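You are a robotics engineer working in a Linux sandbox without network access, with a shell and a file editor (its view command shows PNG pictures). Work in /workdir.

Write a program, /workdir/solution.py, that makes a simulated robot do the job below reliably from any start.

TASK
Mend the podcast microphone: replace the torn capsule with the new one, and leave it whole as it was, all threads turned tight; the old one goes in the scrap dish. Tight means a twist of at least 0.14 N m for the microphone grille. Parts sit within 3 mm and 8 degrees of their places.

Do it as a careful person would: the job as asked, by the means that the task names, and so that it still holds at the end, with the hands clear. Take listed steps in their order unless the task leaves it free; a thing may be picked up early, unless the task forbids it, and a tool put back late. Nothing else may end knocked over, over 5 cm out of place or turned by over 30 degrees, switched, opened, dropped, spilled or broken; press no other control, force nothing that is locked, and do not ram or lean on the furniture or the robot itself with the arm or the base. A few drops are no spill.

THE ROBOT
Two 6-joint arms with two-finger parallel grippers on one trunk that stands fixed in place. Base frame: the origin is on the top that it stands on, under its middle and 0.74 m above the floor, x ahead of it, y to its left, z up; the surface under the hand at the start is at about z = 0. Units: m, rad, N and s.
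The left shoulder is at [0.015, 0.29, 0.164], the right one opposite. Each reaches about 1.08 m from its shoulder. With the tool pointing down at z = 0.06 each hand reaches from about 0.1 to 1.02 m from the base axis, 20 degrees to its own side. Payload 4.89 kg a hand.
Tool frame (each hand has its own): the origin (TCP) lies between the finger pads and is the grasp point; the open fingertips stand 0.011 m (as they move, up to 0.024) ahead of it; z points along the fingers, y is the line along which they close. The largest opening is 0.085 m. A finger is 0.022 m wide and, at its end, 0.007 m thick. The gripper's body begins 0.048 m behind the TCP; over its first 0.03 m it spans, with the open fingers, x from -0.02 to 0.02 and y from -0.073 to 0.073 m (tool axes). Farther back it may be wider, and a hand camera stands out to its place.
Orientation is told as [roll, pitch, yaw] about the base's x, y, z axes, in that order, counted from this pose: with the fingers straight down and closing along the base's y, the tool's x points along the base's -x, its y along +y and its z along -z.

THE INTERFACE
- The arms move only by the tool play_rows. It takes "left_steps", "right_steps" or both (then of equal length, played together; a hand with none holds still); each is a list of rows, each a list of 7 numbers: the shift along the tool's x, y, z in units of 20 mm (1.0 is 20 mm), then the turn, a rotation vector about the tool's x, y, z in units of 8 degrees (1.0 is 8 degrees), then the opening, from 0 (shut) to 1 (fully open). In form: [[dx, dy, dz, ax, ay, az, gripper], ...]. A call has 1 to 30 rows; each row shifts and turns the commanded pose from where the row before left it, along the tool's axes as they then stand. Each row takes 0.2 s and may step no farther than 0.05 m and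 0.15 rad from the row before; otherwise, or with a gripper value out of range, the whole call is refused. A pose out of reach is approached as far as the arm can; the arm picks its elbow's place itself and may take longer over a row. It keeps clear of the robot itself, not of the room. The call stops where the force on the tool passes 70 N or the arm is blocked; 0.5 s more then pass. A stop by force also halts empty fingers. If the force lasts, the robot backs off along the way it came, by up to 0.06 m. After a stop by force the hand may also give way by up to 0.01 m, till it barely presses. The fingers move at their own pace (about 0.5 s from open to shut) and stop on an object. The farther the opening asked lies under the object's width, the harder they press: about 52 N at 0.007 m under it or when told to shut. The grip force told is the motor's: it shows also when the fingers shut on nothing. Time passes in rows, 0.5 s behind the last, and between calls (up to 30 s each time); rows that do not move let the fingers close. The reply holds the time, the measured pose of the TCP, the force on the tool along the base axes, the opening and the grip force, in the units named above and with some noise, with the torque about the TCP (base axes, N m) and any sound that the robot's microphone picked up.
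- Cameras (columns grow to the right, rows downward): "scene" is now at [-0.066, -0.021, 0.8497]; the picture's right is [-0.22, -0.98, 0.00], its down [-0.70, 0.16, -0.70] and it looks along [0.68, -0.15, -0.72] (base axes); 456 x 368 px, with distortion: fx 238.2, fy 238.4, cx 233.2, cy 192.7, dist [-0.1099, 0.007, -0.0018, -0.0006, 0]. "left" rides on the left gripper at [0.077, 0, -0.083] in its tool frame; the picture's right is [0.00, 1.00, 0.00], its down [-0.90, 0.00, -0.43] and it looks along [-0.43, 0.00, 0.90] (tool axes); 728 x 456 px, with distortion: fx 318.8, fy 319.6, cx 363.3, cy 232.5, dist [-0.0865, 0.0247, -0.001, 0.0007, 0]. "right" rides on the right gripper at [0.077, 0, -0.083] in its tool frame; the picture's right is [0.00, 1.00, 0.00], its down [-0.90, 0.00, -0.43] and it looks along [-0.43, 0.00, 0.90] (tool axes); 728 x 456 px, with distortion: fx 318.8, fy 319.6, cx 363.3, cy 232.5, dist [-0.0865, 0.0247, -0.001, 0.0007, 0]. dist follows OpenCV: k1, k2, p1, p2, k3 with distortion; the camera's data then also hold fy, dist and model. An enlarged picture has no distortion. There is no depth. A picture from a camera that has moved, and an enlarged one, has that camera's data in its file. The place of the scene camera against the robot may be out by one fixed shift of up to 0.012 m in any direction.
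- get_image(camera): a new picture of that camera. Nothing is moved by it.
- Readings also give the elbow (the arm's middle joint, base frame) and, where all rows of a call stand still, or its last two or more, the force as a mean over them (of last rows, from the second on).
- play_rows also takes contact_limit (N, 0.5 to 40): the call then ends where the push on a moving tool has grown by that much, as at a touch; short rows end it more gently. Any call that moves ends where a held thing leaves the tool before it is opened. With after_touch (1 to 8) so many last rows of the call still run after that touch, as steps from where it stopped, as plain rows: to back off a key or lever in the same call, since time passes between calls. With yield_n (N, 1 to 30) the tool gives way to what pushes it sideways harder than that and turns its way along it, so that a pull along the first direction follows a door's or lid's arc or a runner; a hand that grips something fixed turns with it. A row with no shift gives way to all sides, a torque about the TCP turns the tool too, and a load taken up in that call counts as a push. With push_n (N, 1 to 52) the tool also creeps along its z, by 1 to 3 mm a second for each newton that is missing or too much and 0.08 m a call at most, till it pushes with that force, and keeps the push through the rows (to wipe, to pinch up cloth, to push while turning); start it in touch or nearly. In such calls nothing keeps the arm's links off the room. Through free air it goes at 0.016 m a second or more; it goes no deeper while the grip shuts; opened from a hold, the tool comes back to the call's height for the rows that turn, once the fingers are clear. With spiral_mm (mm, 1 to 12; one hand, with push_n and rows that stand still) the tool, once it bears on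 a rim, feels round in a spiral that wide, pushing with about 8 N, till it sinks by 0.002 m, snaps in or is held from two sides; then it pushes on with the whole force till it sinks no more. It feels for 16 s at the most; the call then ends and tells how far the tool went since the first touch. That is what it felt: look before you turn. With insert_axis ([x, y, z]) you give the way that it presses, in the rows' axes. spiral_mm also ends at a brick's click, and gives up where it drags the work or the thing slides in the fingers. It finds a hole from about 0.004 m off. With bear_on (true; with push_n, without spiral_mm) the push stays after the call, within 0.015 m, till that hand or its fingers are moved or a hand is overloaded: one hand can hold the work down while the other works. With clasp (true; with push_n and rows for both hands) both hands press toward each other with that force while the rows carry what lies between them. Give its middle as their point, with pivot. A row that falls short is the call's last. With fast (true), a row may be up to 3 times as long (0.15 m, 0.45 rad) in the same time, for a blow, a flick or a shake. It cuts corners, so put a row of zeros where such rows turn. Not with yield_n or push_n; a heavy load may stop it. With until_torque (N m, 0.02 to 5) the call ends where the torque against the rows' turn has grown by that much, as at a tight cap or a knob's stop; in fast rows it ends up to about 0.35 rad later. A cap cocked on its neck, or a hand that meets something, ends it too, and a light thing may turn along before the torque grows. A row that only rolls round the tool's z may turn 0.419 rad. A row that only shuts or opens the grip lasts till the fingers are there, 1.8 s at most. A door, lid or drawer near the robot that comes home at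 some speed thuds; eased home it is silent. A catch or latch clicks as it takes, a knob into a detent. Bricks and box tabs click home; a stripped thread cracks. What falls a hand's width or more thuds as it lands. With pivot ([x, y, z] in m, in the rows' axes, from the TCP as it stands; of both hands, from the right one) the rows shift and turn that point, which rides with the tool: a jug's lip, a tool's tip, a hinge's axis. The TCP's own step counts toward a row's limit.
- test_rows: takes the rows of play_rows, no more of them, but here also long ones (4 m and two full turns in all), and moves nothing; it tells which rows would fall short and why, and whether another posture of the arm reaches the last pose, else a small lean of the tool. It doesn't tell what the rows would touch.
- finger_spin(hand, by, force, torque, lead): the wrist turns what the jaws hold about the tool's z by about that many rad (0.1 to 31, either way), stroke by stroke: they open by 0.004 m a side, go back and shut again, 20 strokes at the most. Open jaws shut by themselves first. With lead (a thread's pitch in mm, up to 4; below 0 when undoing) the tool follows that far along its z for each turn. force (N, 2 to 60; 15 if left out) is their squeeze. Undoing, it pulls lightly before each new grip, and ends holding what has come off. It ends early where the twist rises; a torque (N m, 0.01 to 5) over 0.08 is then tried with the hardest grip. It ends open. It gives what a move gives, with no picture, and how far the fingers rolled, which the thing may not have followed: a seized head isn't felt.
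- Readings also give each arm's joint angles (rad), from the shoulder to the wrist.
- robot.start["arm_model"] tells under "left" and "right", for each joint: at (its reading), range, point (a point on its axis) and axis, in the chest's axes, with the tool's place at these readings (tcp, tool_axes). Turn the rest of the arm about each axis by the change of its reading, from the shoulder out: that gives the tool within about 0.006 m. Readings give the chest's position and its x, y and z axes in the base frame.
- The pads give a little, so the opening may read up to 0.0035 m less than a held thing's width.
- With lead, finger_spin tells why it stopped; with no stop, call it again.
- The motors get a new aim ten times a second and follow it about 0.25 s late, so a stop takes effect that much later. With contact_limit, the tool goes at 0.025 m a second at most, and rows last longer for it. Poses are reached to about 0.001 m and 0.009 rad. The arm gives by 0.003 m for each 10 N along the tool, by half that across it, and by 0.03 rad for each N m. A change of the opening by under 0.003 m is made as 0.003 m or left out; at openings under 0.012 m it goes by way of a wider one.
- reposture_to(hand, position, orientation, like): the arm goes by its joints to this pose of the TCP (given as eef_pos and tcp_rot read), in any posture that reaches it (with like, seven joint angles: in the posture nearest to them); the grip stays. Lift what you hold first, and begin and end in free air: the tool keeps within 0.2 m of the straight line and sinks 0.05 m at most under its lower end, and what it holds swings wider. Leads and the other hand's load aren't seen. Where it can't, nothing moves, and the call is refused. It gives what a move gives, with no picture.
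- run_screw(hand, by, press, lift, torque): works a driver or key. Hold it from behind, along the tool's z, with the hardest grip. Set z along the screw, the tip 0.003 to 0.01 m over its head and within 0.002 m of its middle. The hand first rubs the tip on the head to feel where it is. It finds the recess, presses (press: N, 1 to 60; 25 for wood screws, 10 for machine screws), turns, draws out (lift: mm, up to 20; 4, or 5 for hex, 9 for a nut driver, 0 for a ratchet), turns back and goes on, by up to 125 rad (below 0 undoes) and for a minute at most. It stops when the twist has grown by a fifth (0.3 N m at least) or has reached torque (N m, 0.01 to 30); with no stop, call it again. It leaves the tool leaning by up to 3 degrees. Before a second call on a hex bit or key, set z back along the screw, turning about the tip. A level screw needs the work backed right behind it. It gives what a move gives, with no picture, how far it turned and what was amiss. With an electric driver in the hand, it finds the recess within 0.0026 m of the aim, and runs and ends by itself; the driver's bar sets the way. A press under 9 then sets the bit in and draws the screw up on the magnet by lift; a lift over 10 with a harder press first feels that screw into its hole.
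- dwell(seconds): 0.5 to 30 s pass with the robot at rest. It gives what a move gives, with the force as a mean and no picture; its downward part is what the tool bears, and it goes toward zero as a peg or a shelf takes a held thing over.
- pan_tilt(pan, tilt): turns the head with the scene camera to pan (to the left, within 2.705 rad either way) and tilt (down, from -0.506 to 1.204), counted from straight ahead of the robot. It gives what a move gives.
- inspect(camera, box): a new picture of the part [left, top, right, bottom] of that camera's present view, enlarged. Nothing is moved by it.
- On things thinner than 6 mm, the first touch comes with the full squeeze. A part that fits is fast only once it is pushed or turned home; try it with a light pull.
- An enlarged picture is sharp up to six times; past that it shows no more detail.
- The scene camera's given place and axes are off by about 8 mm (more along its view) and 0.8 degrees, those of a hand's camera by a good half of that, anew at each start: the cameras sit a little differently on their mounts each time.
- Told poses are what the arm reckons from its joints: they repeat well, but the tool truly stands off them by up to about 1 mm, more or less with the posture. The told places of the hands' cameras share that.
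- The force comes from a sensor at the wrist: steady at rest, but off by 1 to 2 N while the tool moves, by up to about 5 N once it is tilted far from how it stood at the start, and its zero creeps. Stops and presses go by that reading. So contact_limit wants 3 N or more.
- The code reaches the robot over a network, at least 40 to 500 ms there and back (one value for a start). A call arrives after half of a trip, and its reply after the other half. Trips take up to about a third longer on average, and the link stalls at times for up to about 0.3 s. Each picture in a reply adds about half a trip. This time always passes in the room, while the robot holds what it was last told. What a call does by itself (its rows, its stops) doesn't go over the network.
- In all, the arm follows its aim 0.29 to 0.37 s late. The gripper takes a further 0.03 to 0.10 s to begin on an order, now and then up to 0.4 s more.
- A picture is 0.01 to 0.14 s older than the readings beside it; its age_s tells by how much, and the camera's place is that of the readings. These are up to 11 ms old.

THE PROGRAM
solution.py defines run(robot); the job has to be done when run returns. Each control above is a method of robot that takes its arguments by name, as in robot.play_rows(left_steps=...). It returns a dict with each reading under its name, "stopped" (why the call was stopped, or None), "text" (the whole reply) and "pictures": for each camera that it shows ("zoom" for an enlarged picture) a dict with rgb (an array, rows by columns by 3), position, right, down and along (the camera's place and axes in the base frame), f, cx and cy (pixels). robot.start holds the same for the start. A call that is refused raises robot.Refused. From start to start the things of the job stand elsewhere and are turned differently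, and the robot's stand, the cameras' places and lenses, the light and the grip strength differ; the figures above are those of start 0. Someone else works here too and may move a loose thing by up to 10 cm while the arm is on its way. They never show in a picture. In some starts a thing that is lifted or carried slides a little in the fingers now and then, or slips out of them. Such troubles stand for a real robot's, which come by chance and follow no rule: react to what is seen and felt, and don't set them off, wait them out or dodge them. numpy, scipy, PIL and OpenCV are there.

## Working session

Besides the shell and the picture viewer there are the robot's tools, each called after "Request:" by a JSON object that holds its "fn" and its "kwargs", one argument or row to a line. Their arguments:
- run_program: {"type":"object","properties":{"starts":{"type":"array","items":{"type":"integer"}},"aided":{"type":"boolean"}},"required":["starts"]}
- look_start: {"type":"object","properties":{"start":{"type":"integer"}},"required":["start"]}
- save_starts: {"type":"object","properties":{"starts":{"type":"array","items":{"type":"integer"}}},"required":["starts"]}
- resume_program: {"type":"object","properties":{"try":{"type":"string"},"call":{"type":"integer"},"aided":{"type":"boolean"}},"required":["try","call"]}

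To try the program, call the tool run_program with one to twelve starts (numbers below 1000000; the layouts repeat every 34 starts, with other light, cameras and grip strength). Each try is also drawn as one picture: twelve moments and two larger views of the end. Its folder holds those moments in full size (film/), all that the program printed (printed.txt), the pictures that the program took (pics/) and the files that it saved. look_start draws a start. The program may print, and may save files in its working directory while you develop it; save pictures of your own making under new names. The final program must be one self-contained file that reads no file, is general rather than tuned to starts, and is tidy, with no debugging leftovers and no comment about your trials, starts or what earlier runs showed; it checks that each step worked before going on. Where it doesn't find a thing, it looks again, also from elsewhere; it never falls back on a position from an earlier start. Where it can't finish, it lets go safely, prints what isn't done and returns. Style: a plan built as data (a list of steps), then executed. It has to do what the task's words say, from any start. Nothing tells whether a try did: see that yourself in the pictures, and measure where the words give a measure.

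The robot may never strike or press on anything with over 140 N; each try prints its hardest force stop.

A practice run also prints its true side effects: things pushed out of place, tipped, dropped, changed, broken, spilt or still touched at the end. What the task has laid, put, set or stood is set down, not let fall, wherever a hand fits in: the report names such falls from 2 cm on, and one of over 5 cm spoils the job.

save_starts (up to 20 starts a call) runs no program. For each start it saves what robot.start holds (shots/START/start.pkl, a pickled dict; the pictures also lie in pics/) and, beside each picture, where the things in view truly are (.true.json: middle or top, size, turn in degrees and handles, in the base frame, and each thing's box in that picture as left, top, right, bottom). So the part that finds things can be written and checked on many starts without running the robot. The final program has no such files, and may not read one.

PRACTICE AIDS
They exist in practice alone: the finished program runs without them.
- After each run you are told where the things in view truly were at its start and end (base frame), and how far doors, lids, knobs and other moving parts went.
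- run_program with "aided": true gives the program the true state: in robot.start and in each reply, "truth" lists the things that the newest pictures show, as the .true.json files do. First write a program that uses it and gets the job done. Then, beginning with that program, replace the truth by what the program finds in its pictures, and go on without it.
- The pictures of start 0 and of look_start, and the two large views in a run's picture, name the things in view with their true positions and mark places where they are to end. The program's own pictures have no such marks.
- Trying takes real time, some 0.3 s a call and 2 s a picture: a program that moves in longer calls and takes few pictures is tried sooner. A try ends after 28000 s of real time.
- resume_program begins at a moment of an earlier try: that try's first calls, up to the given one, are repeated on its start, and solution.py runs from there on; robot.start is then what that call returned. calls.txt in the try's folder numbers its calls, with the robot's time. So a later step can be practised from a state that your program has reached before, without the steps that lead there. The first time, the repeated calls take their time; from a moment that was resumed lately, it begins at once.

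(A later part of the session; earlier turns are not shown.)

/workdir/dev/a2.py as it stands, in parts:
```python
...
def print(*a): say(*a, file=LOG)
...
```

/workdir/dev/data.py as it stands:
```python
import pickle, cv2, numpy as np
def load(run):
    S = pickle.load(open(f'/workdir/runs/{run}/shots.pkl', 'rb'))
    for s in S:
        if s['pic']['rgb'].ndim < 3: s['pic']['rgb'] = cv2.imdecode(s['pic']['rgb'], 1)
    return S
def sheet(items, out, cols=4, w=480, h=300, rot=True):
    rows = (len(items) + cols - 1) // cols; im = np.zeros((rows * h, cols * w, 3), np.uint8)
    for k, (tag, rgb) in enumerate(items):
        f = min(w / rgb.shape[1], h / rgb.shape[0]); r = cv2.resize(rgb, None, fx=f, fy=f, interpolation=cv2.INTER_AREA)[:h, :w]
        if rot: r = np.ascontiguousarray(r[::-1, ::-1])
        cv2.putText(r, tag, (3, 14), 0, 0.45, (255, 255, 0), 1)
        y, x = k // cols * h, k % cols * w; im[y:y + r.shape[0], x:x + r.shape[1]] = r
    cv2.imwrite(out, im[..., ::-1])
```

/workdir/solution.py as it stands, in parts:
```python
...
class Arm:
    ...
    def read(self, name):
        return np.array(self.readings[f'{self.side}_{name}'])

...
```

Request:
{"fn": "run_program", "kwargs": {
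  "starts": [2068,2069,2070,2071,2072,2073,2074,2075,2076,2077,2078]
}}

```text
start 2068: the program ran to its end; ended at 697 s after 383 calls; force stops 0; side effects: none; picture: runs/069_start2068/film.png
truly, at the start (base frame, m): foam windscreen middle [0.59, -0.065, 0.164], turned 90.0 degrees; new capsule middle [0.62, 0.135, 0.045], turned 90.0 degrees; microphone grille middle [0.59, -0.065, 0.153], turned 90.0 degrees; scrap dish top [0.61, -0.265, 0.014], turned 90.0 degrees; scrap dish middle [0.61, -0.265, 0.021], turned 90.0 degrees; podcast microphone middle [0.59, -0.065, 0.074], turned 90.0 degrees; podcast microphone tray middle [0.52, -0.065, 0.016], turned 90.0 degrees; microphone leaflet middle [0.192, -0.129, 0.133], turned 98.0 degrees
truly, at the end (base frame, m): foam windscreen middle [0.592, -0.065, 0.164], turned 95.0 degrees; new capsule middle [0.592, -0.065, 0.151], turned 92.0 degrees; microphone grille middle [0.592, -0.065, 0.153], turned 104.0 degrees; torn capsule middle [0.606, -0.254, 0.02], turned -154.0 degrees; scrap dish top [0.61, -0.265, 0.014], turned 90.0 degrees; podcast microphone middle [0.592, -0.065, 0.074], turned 91.0 degrees; podcast microphone tray middle [0.52, -0.065, 0.016], turned 90.0 degrees; scrap dish middle [0.61, -0.265, 0.021], turned 90.0 degrees
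Setback in the step "put on the pop screen": the pop screen is not where it was.
The microphone is mended.

start 2069: the program ran to its end; ended at 576 s after 363 calls; force stops 0; side effects: none; picture: runs/069_start2069/film.png
truly, at the start (base frame, m): foam windscreen middle [0.59, -0.015, 0.164], turned 90.0 degrees; new capsule middle [0.62, 0.185, 0.045], turned 90.0 degrees; microphone grille middle [0.59, -0.015, 0.153], turned 90.0 degrees; scrap dish top [0.61, -0.215, 0.014], turned 90.0 degrees; scrap dish middle [0.61, -0.215, 0.021], turned 90.0 degrees; podcast microphone middle [0.59, -0.015, 0.074], turned 90.0 degrees; podcast microphone tray middle [0.52, -0.015, 0.016], turned 90.0 degrees; microphone leaflet middle [0.197, -0.129, 0.133], turned 86.0 degrees
truly, at the end (base frame, m): foam windscreen middle [0.594, -0.014, 0.164], turned 87.0 degrees; new capsule middle [0.594, -0.013, 0.151], turned 91.0 degrees; microphone grille middle [0.594, -0.013, 0.153], turned 105.0 degrees; torn capsule middle [0.606, -0.207, 0.02], turned -155.0 degrees; scrap dish top [0.61, -0.215, 0.014], turned 90.0 degrees; podcast microphone middle [0.594, -0.013, 0.074], turned 91.0 degrees; podcast microphone tray middle [0.52, -0.015, 0.016], turned 90.0 degrees; scrap dish middle [0.61, -0.215, 0.021], turned 90.0 degrees
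The microphone is mended.

start 2070: the program ran to its end; ended at 637 s after 359 calls; force stops 0; side effects: none; picture: runs/069_start2070/film.png
truly, at the start (base frame, m): foam windscreen middle [0.59, -0.015, 0.164], turned 90.0 degrees; new capsule middle [0.62, 0.185, 0.045], turned 90.0 degrees; microphone grille middle [0.59, -0.015, 0.153], turned 90.0 degrees; scrap dish top [0.61, -0.215, 0.014], turned 90.0 degrees; microphone leaflet middle [0.199, -0.065, 0.133], turned 97.0 degrees; podcast microphone middle [0.59, -0.015, 0.074], turned 90.0 degrees; scrap dish middle [0.61, -0.215, 0.021], turned 90.0 degrees; podcast microphone tray middle [0.52, -0.015, 0.016], turned 90.0 degrees
truly, at the end (base frame, m): foam windscreen middle [0.595, -0.013, 0.164], turned 91.0 degrees; new capsule middle [0.596, -0.013, 0.151], turned 92.0 degrees; microphone grille middle [0.596, -0.013, 0.153], turned 27.0 degrees; torn capsule middle [0.608, -0.209, 0.02], turned -155.0 degrees; scrap dish top [0.61, -0.215, 0.014], turned 90.0 degrees; podcast microphone middle [0.596, -0.013, 0.074], turned 91.0 degrees; podcast microphone tray middle [0.52, -0.015, 0.016], turned 90.0 degrees; scrap dish middle [0.61, -0.215, 0.021], turned 90.0 degrees
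The microphone is mended.

start 2071: the program ran to its end; ended at 604 s after 360 calls; force stops 0; side effects: none; picture: runs/069_start2071/film.png
truly, at the start (base frame, m): foam windscreen middle [0.59, -0.115, 0.164], turned 90.0 degrees; new capsule middle [0.62, 0.085, 0.045], turned 90.0 degrees; microphone grille middle [0.59, -0.115, 0.153], turned 90.0 degrees; scrap dish top [0.61, -0.315, 0.014], turned 90.0 degrees; scrap dish middle [0.61, -0.315, 0.021], turned 90.0 degrees; podcast microphone middle [0.59, -0.115, 0.074], turned 90.0 degrees; podcast microphone tray middle [0.52, -0.115, 0.016], turned 90.0 degrees
truly, at the end (base frame, m): foam windscreen middle [0.595, -0.113, 0.164], turned 96.0 degrees; new capsule middle [0.595, -0.114, 0.151], turned 92.0 degrees; microphone grille middle [0.595, -0.114, 0.153], turned 119.0 degrees; torn capsule middle [0.603, -0.304, 0.02], turned -157.0 degrees; scrap dish top [0.61, -0.315, 0.014], turned 90.0 degrees; podcast microphone middle [0.595, -0.114, 0.074], turned 92.0 degrees; podcast microphone tray middle [0.52, -0.115, 0.016], turned 90.0 degrees; scrap dish middle [0.61, -0.315, 0.021], turned 90.0 degrees; microphone leaflet middle [0.239, -0.202, 0.133], turned 91.0 degrees
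The microphone is mended.

start 2072: the program ran to its end; ended at 586 s after 360 calls; force stops 0; side effects: none; picture: runs/069_start2072/film.png
truly, at the start (base frame, m): foam windscreen middle [0.59, -0.015, 0.164], turned 90.0 degrees; new capsule middle [0.62, 0.185, 0.045], turned 90.0 degrees; microphone grille middle [0.59, -0.015, 0.153], turned 90.0 degrees; scrap dish top [0.61, -0.215, 0.014], turned 90.0 degrees; scrap dish middle [0.61, -0.215, 0.021], turned 90.0 degrees; podcast microphone middle [0.59, -0.015, 0.074], turned 90.0 degrees; podcast microphone tray middle [0.52, -0.015, 0.016], turned 90.0 degrees; microphone leaflet middle [0.211, -0.138, 0.133], turned 88.0 degrees
truly, at the end (base frame, m): foam windscreen middle [0.589, -0.017, 0.164], turned 85.0 degrees; new capsule middle [0.588, -0.017, 0.151], turned 91.0 degrees; microphone grille middle [0.588, -0.017, 0.153], turned 104.0 degrees; torn capsule middle [0.604, -0.212, 0.02], turned -159.0 degrees; scrap dish top [0.61, -0.215, 0.014], turned 90.0 degrees; podcast microphone middle [0.588, -0.017, 0.074], turned 91.0 degrees; podcast microphone tray middle [0.52, -0.015, 0.016], turned 90.0 degrees; scrap dish middle [0.61, -0.215, 0.021], turned 90.0 degrees
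The microphone is mended.

start 2073: the program ran to its end; ended at 665 s after 365 calls; force stops 0; side effects: none; picture: runs/069_start2073/film.png
truly, at the start (base frame, m): foam windscreen middle [0.59, -0.015, 0.164], turned 90.0 degrees; new capsule middle [0.62, 0.185, 0.045], turned 90.0 degrees; microphone grille middle [0.59, -0.015, 0.153], turned 90.0 degrees; scrap dish top [0.61, -0.215, 0.014], turned 90.0 degrees; scrap dish middle [0.61, -0.215, 0.021], turned 90.0 degrees; podcast microphone middle [0.59, -0.015, 0.074], turned 90.0 degrees; podcast microphone tray middle [0.52, -0.015, 0.016], turned 90.0 degrees
truly, at the end (base frame, m): foam windscreen middle [0.59, -0.018, 0.164], turned 93.0 degrees; new capsule middle [0.59, -0.017, 0.151], turned 91.0 degrees; microphone grille middle [0.59, -0.017, 0.153], turned 102.0 degrees; torn capsule middle [0.61, -0.205, 0.02], turned -160.0 degrees; scrap dish top [0.61, -0.215, 0.014], turned 90.0 degrees; podcast microphone middle [0.59, -0.017, 0.074], turned 91.0 degrees; podcast microphone tray middle [0.52, -0.015, 0.016], turned 90.0 degrees; scrap dish middle [0.61, -0.215, 0.021], turned 90.0 degrees
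The microphone is mended.

start 2074: the program ran to its end; ended at 542 s after 359 calls; force stops 0; side effects: none; picture: runs/069_start2074/film.png
truly, at the start (base frame, m): foam windscreen middle [0.59, -0.065, 0.164], turned 90.0 degrees; new capsule middle [0.62, 0.135, 0.045], turned 90.0 degrees; microphone grille middle [0.59, -0.065, 0.153], turned 90.0 degrees; scrap dish top [0.61, -0.265, 0.014], turned 90.0 degrees; scrap dish middle [0.61, -0.265, 0.021], turned 90.0 degrees; podcast microphone middle [0.59, -0.065, 0.074], turned 90.0 degrees; podcast microphone tray middle [0.52, -0.065, 0.016], turned 90.0 degrees; microphone leaflet middle [0.205, -0.119, 0.133], turned 85.0 degrees
truly, at the end (base frame, m): foam windscreen middle [0.589, -0.066, 0.164], turned 87.0 degrees; new capsule middle [0.589, -0.066, 0.151], turned 90.0 degrees; microphone grille middle [0.589, -0.066, 0.153], turned 103.0 degrees; torn capsule middle [0.604, -0.26, 0.02], turned -156.0 degrees; scrap dish top [0.61, -0.265, 0.014], turned 90.0 degrees; podcast microphone middle [0.589, -0.066, 0.074], turned 90.0 degrees; podcast microphone tray middle [0.52, -0.065, 0.016], turned 90.0 degrees; scrap dish middle [0.61, -0.265, 0.021], turned 90.0 degrees
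The microphone is mended.

start 2075: the program ran to its end; ended at 545 s after 360 calls; force stops 0; side effects: none; picture: runs/069_start2075/film.png
truly, at the start (base frame, m): foam windscreen middle [0.59, -0.015, 0.164], turned 90.0 degrees; new capsule middle [0.62, 0.185, 0.045], turned 90.0 degrees; microphone grille middle [0.59, -0.015, 0.153], turned 90.0 degrees; scrap dish top [0.61, -0.215, 0.014], turned 90.0 degrees; scrap dish middle [0.61, -0.215, 0.021], turned 90.0 degrees; podcast microphone middle [0.59, -0.015, 0.074], turned 90.0 degrees; microphone leaflet middle [0.223, -0.093, 0.133], turned 90.0 degrees
truly, at the end (base frame, m): foam windscreen middle [0.594, -0.015, 0.164], turned 90.0 degrees; new capsule middle [0.593, -0.015, 0.151], turned 91.0 degrees; microphone grille middle [0.593, -0.015, 0.153], turned 112.0 degrees; torn capsule middle [0.607, -0.207, 0.02], turned -155.0 degrees; scrap dish top [0.61, -0.215, 0.014], turned 90.0 degrees; podcast microphone middle [0.593, -0.015, 0.074], turned 91.0 degrees; podcast microphone tray middle [0.52, -0.015, 0.016], turned 90.0 degrees; scrap dish middle [0.61, -0.215, 0.021], turned 90.0 degrees
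The microphone is mended.

start 2076: the program ran to its end; ended at 548 s after 358 calls; force stops 0; side effects: none; picture: runs/069_start2076/film.png
truly, at the start (base frame, m): foam windscreen middle [0.59, -0.015, 0.164], turned 90.0 degrees; new capsule middle [0.62, 0.185, 0.045], turned 90.0 degrees; microphone grille middle [0.59, -0.015, 0.153], turned 90.0 degrees; scrap dish top [0.61, -0.215, 0.014], turned 90.0 degrees; scrap dish middle [0.61, -0.215, 0.021], turned 90.0 degrees; podcast microphone middle [0.59, -0.015, 0.074], turned 90.0 degrees; podcast microphone tray middle [0.52, -0.015, 0.016], turned 90.0 degrees
truly, at the end (base frame, m): foam windscreen middle [0.591, -0.014, 0.164], turned 92.0 degrees; new capsule middle [0.591, -0.014, 0.151], turned 91.0 degrees; microphone grille middle [0.591, -0.014, 0.153], turned 92.0 degrees; torn capsule middle [0.609, -0.207, 0.02], turned -155.0 degrees; scrap dish top [0.61, -0.215, 0.014], turned 90.0 degrees; podcast microphone middle [0.591, -0.014, 0.074], turned 91.0 degrees; podcast microphone tray middle [0.52, -0.015, 0.016], turned 90.0 degrees; scrap dish middle [0.61, -0.215, 0.021], turned 90.0 degrees
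The microphone is mended.

start 2077: the program ran to its end; ended at 617 s after 355 calls; force stops 0; side effects: none; picture: runs/069_start2077/film.png
truly, at the start (base frame, m): foam windscreen middle [0.59, -0.015, 0.164], turned 90.0 degrees; new capsule middle [0.62, 0.185, 0.045], turned 90.0 degrees; microphone grille middle [0.59, -0.015, 0.153], turned 90.0 degrees; scrap dish top [0.61, -0.215, 0.014], turned 90.0 degrees; scrap dish middle [0.61, -0.215, 0.021], turned 90.0 degrees; podcast microphone middle [0.59, -0.015, 0.074], turned 90.0 degrees
truly, at the end (base frame, m): foam windscreen middle [0.592, -0.016, 0.164], turned 84.0 degrees; new capsule middle [0.592, -0.016, 0.151], turned 91.0 degrees; microphone grille middle [0.592, -0.016, 0.153], turned 84.0 degrees; torn capsule middle [0.609, -0.208, 0.02], turned -157.0 degrees; scrap dish top [0.61, -0.215, 0.014], turned 90.0 degrees; podcast microphone middle [0.592, -0.016, 0.074], turned 91.0 degrees; podcast microphone tray middle [0.52, -0.015, 0.016], turned 90.0 degrees; scrap dish middle [0.61, -0.215, 0.021], turned 90.0 degrees
The microphone is mended.

start 2078: the program ran to its end; ended at 633 s after 363 calls; force stops 0; side effects: none; picture: runs/069_start2078/film.png
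truly, at the start (base frame, m): foam windscreen middle [0.59, -0.015, 0.164], turned 90.0 degrees; new capsule middle [0.62, 0.185, 0.045], turned 90.0 degrees; microphone grille middle [0.59, -0.015, 0.153], turned 90.0 degrees; scrap dish top [0.61, -0.215, 0.014], turned 90.0 degrees; scrap dish middle [0.61, -0.215, 0.021], turned 90.0 degrees; podcast microphone middle [0.59, -0.015, 0.074], turned 90.0 degrees; podcast microphone tray middle [0.52, -0.015, 0.016], turned 90.0 degrees; microphone leaflet middle [0.198, 0.036, 0.133], turned 92.0 degrees
truly, at the end (base frame, m): foam windscreen middle [0.59, -0.014, 0.164], turned 88.0 degrees; new capsule middle [0.59, -0.014, 0.151], turned 91.0 degrees; microphone grille middle [0.59, -0.014, 0.153], turned 103.0 degrees; torn capsule middle [0.612, -0.209, 0.02], turned -162.0 degrees; scrap dish top [0.61, -0.215, 0.014], turned 90.0 degrees; podcast microphone middle [0.59, -0.014, 0.074], turned 91.0 degrees; podcast microphone tray middle [0.52, -0.015, 0.016], turned 90.0 degrees; scrap dish middle [0.61, -0.215, 0.021], turned 90.0 degrees
The microphone is mended.
```

```bash
cd /workdir && cmp solution.py runs/069_start2078/solution.py && cmp solution.py runs/067_start2045/solution.py && cat src/*.py | cmp - solution.py && echo final-is-tested; grep -nE 'open\(|pickle|truth|experiment|dev wrapper' solution.py | wc -l; cat runs/06[789]_start*/printed.txt | sort | uniq -c; python3 - <<'EOF'
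import sys,glob; sys.path.insert(0,'/workdir/dev')
from data import *
items=[]
for r in ('067_start2048','067_start2054'):
    F=sorted(glob.glob(f'/workdir/runs/{r}/pics/*_zoom.png')); n=[int(f[-12:-9]) for f in F]
    i=next(k for k in range(1,len(n)) if n[k]>110 and n[k]-n[k-1]>35)
    items+=[(r[9:]+' '+f[-12:-9],(255*(cv2.imread(f)/255.)**0.7).astype(np.uint8)) for f in F[i:i+3]]
sheet(items,'/tmp/s.png',cols=3,w=440,h=440*456//728+1)
EOF
```

```text
final-is-tested
0
      3 Setback in the step "put on the pop screen": the pop screen is not where it was.
      2 Setback in the step "take off the grille": the grille has left the fingers.
     34 The microphone is mended.
```

View /tmp/s.png

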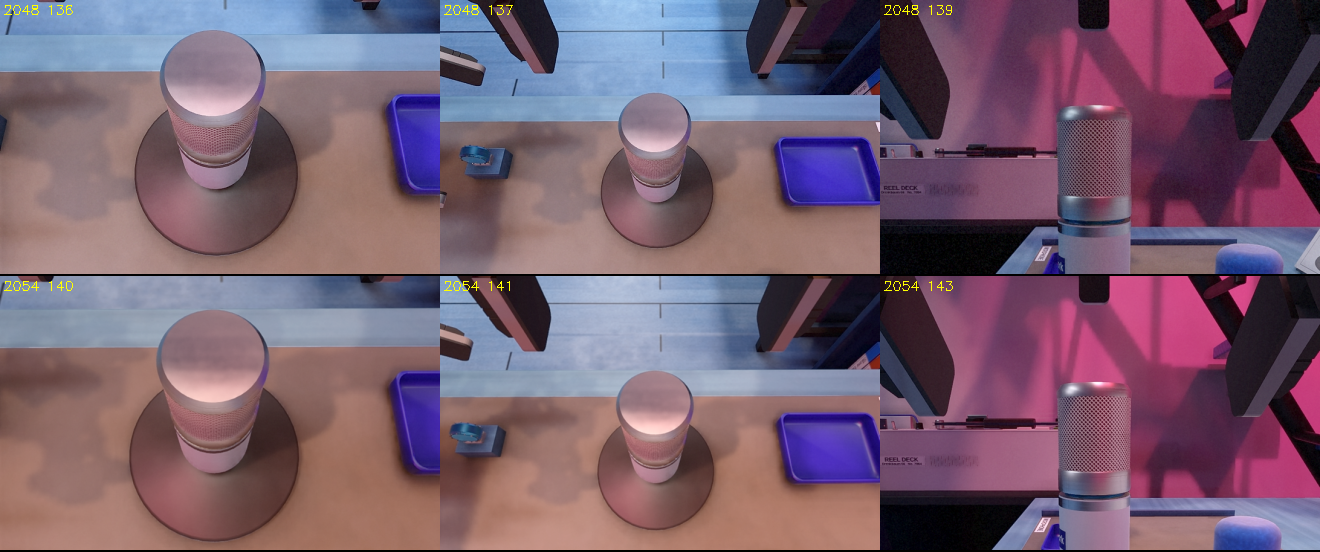

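View /workdir/runs/069_start2078/film.png

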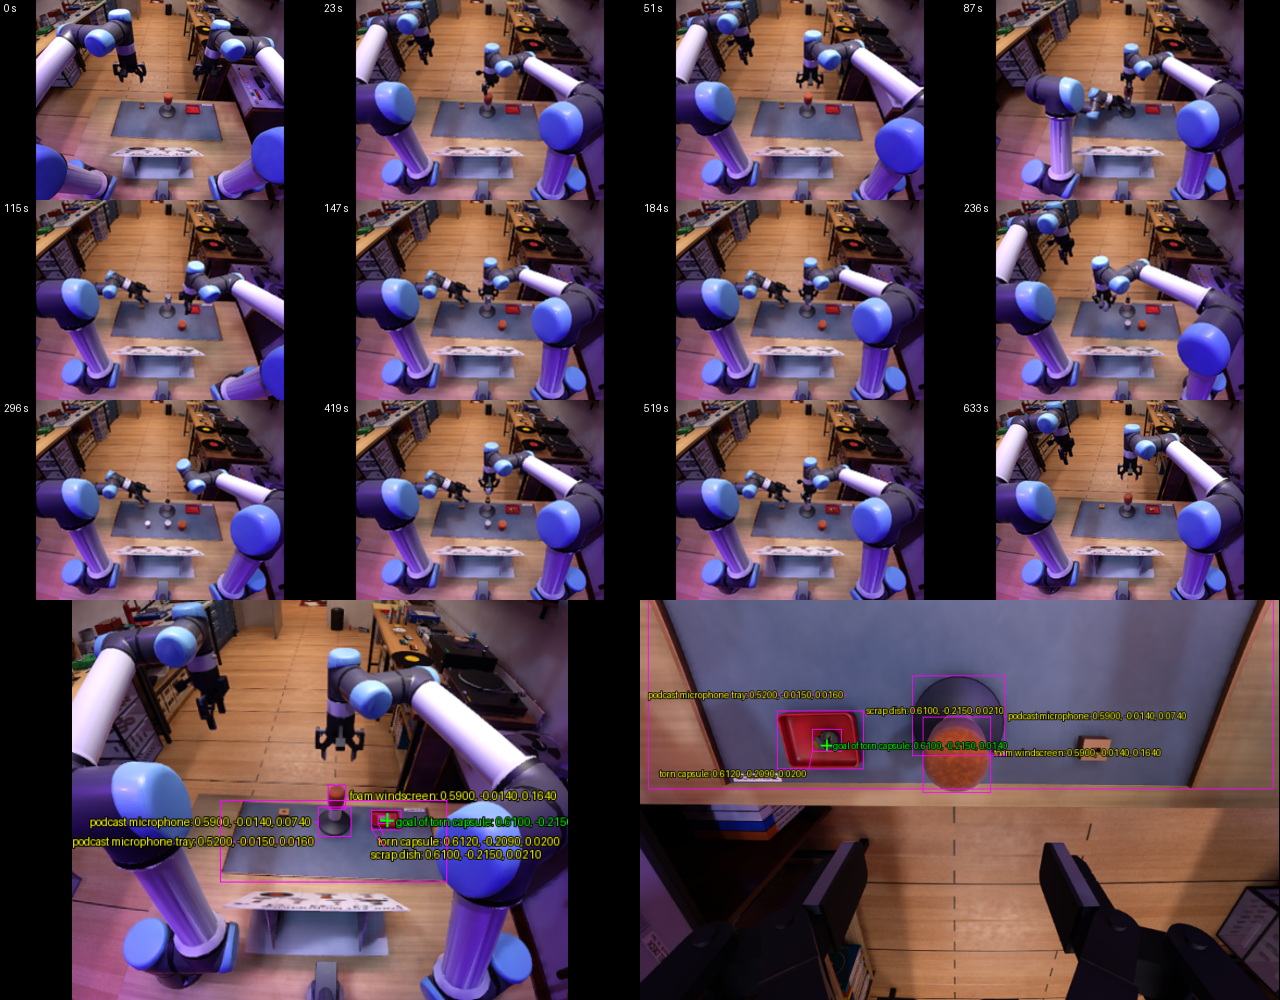

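```bash
cd /workdir && wc -l solution.py && cat src/*.py | cmp - solution.py && echo same_as_src; python3 -c "import ast;ast.parse(open('solution.py').read());print('parses')"; grep -nE "open\(|pickle|truth|imwrite|imread|np\.load|np\.save|\.save\(" solution.py | head; grep -n "^import\|^from\|^def run" solution.py
```

```text
1449 solution.py
same_as_src
parses
8:import copy
9:import itertools
10:from collections import namedtuple
11:from contextlib import suppress
13:import cv2
14:import numpy as np
15:from scipy.spatial.transform import Rotation
1444:def run(robot):
```

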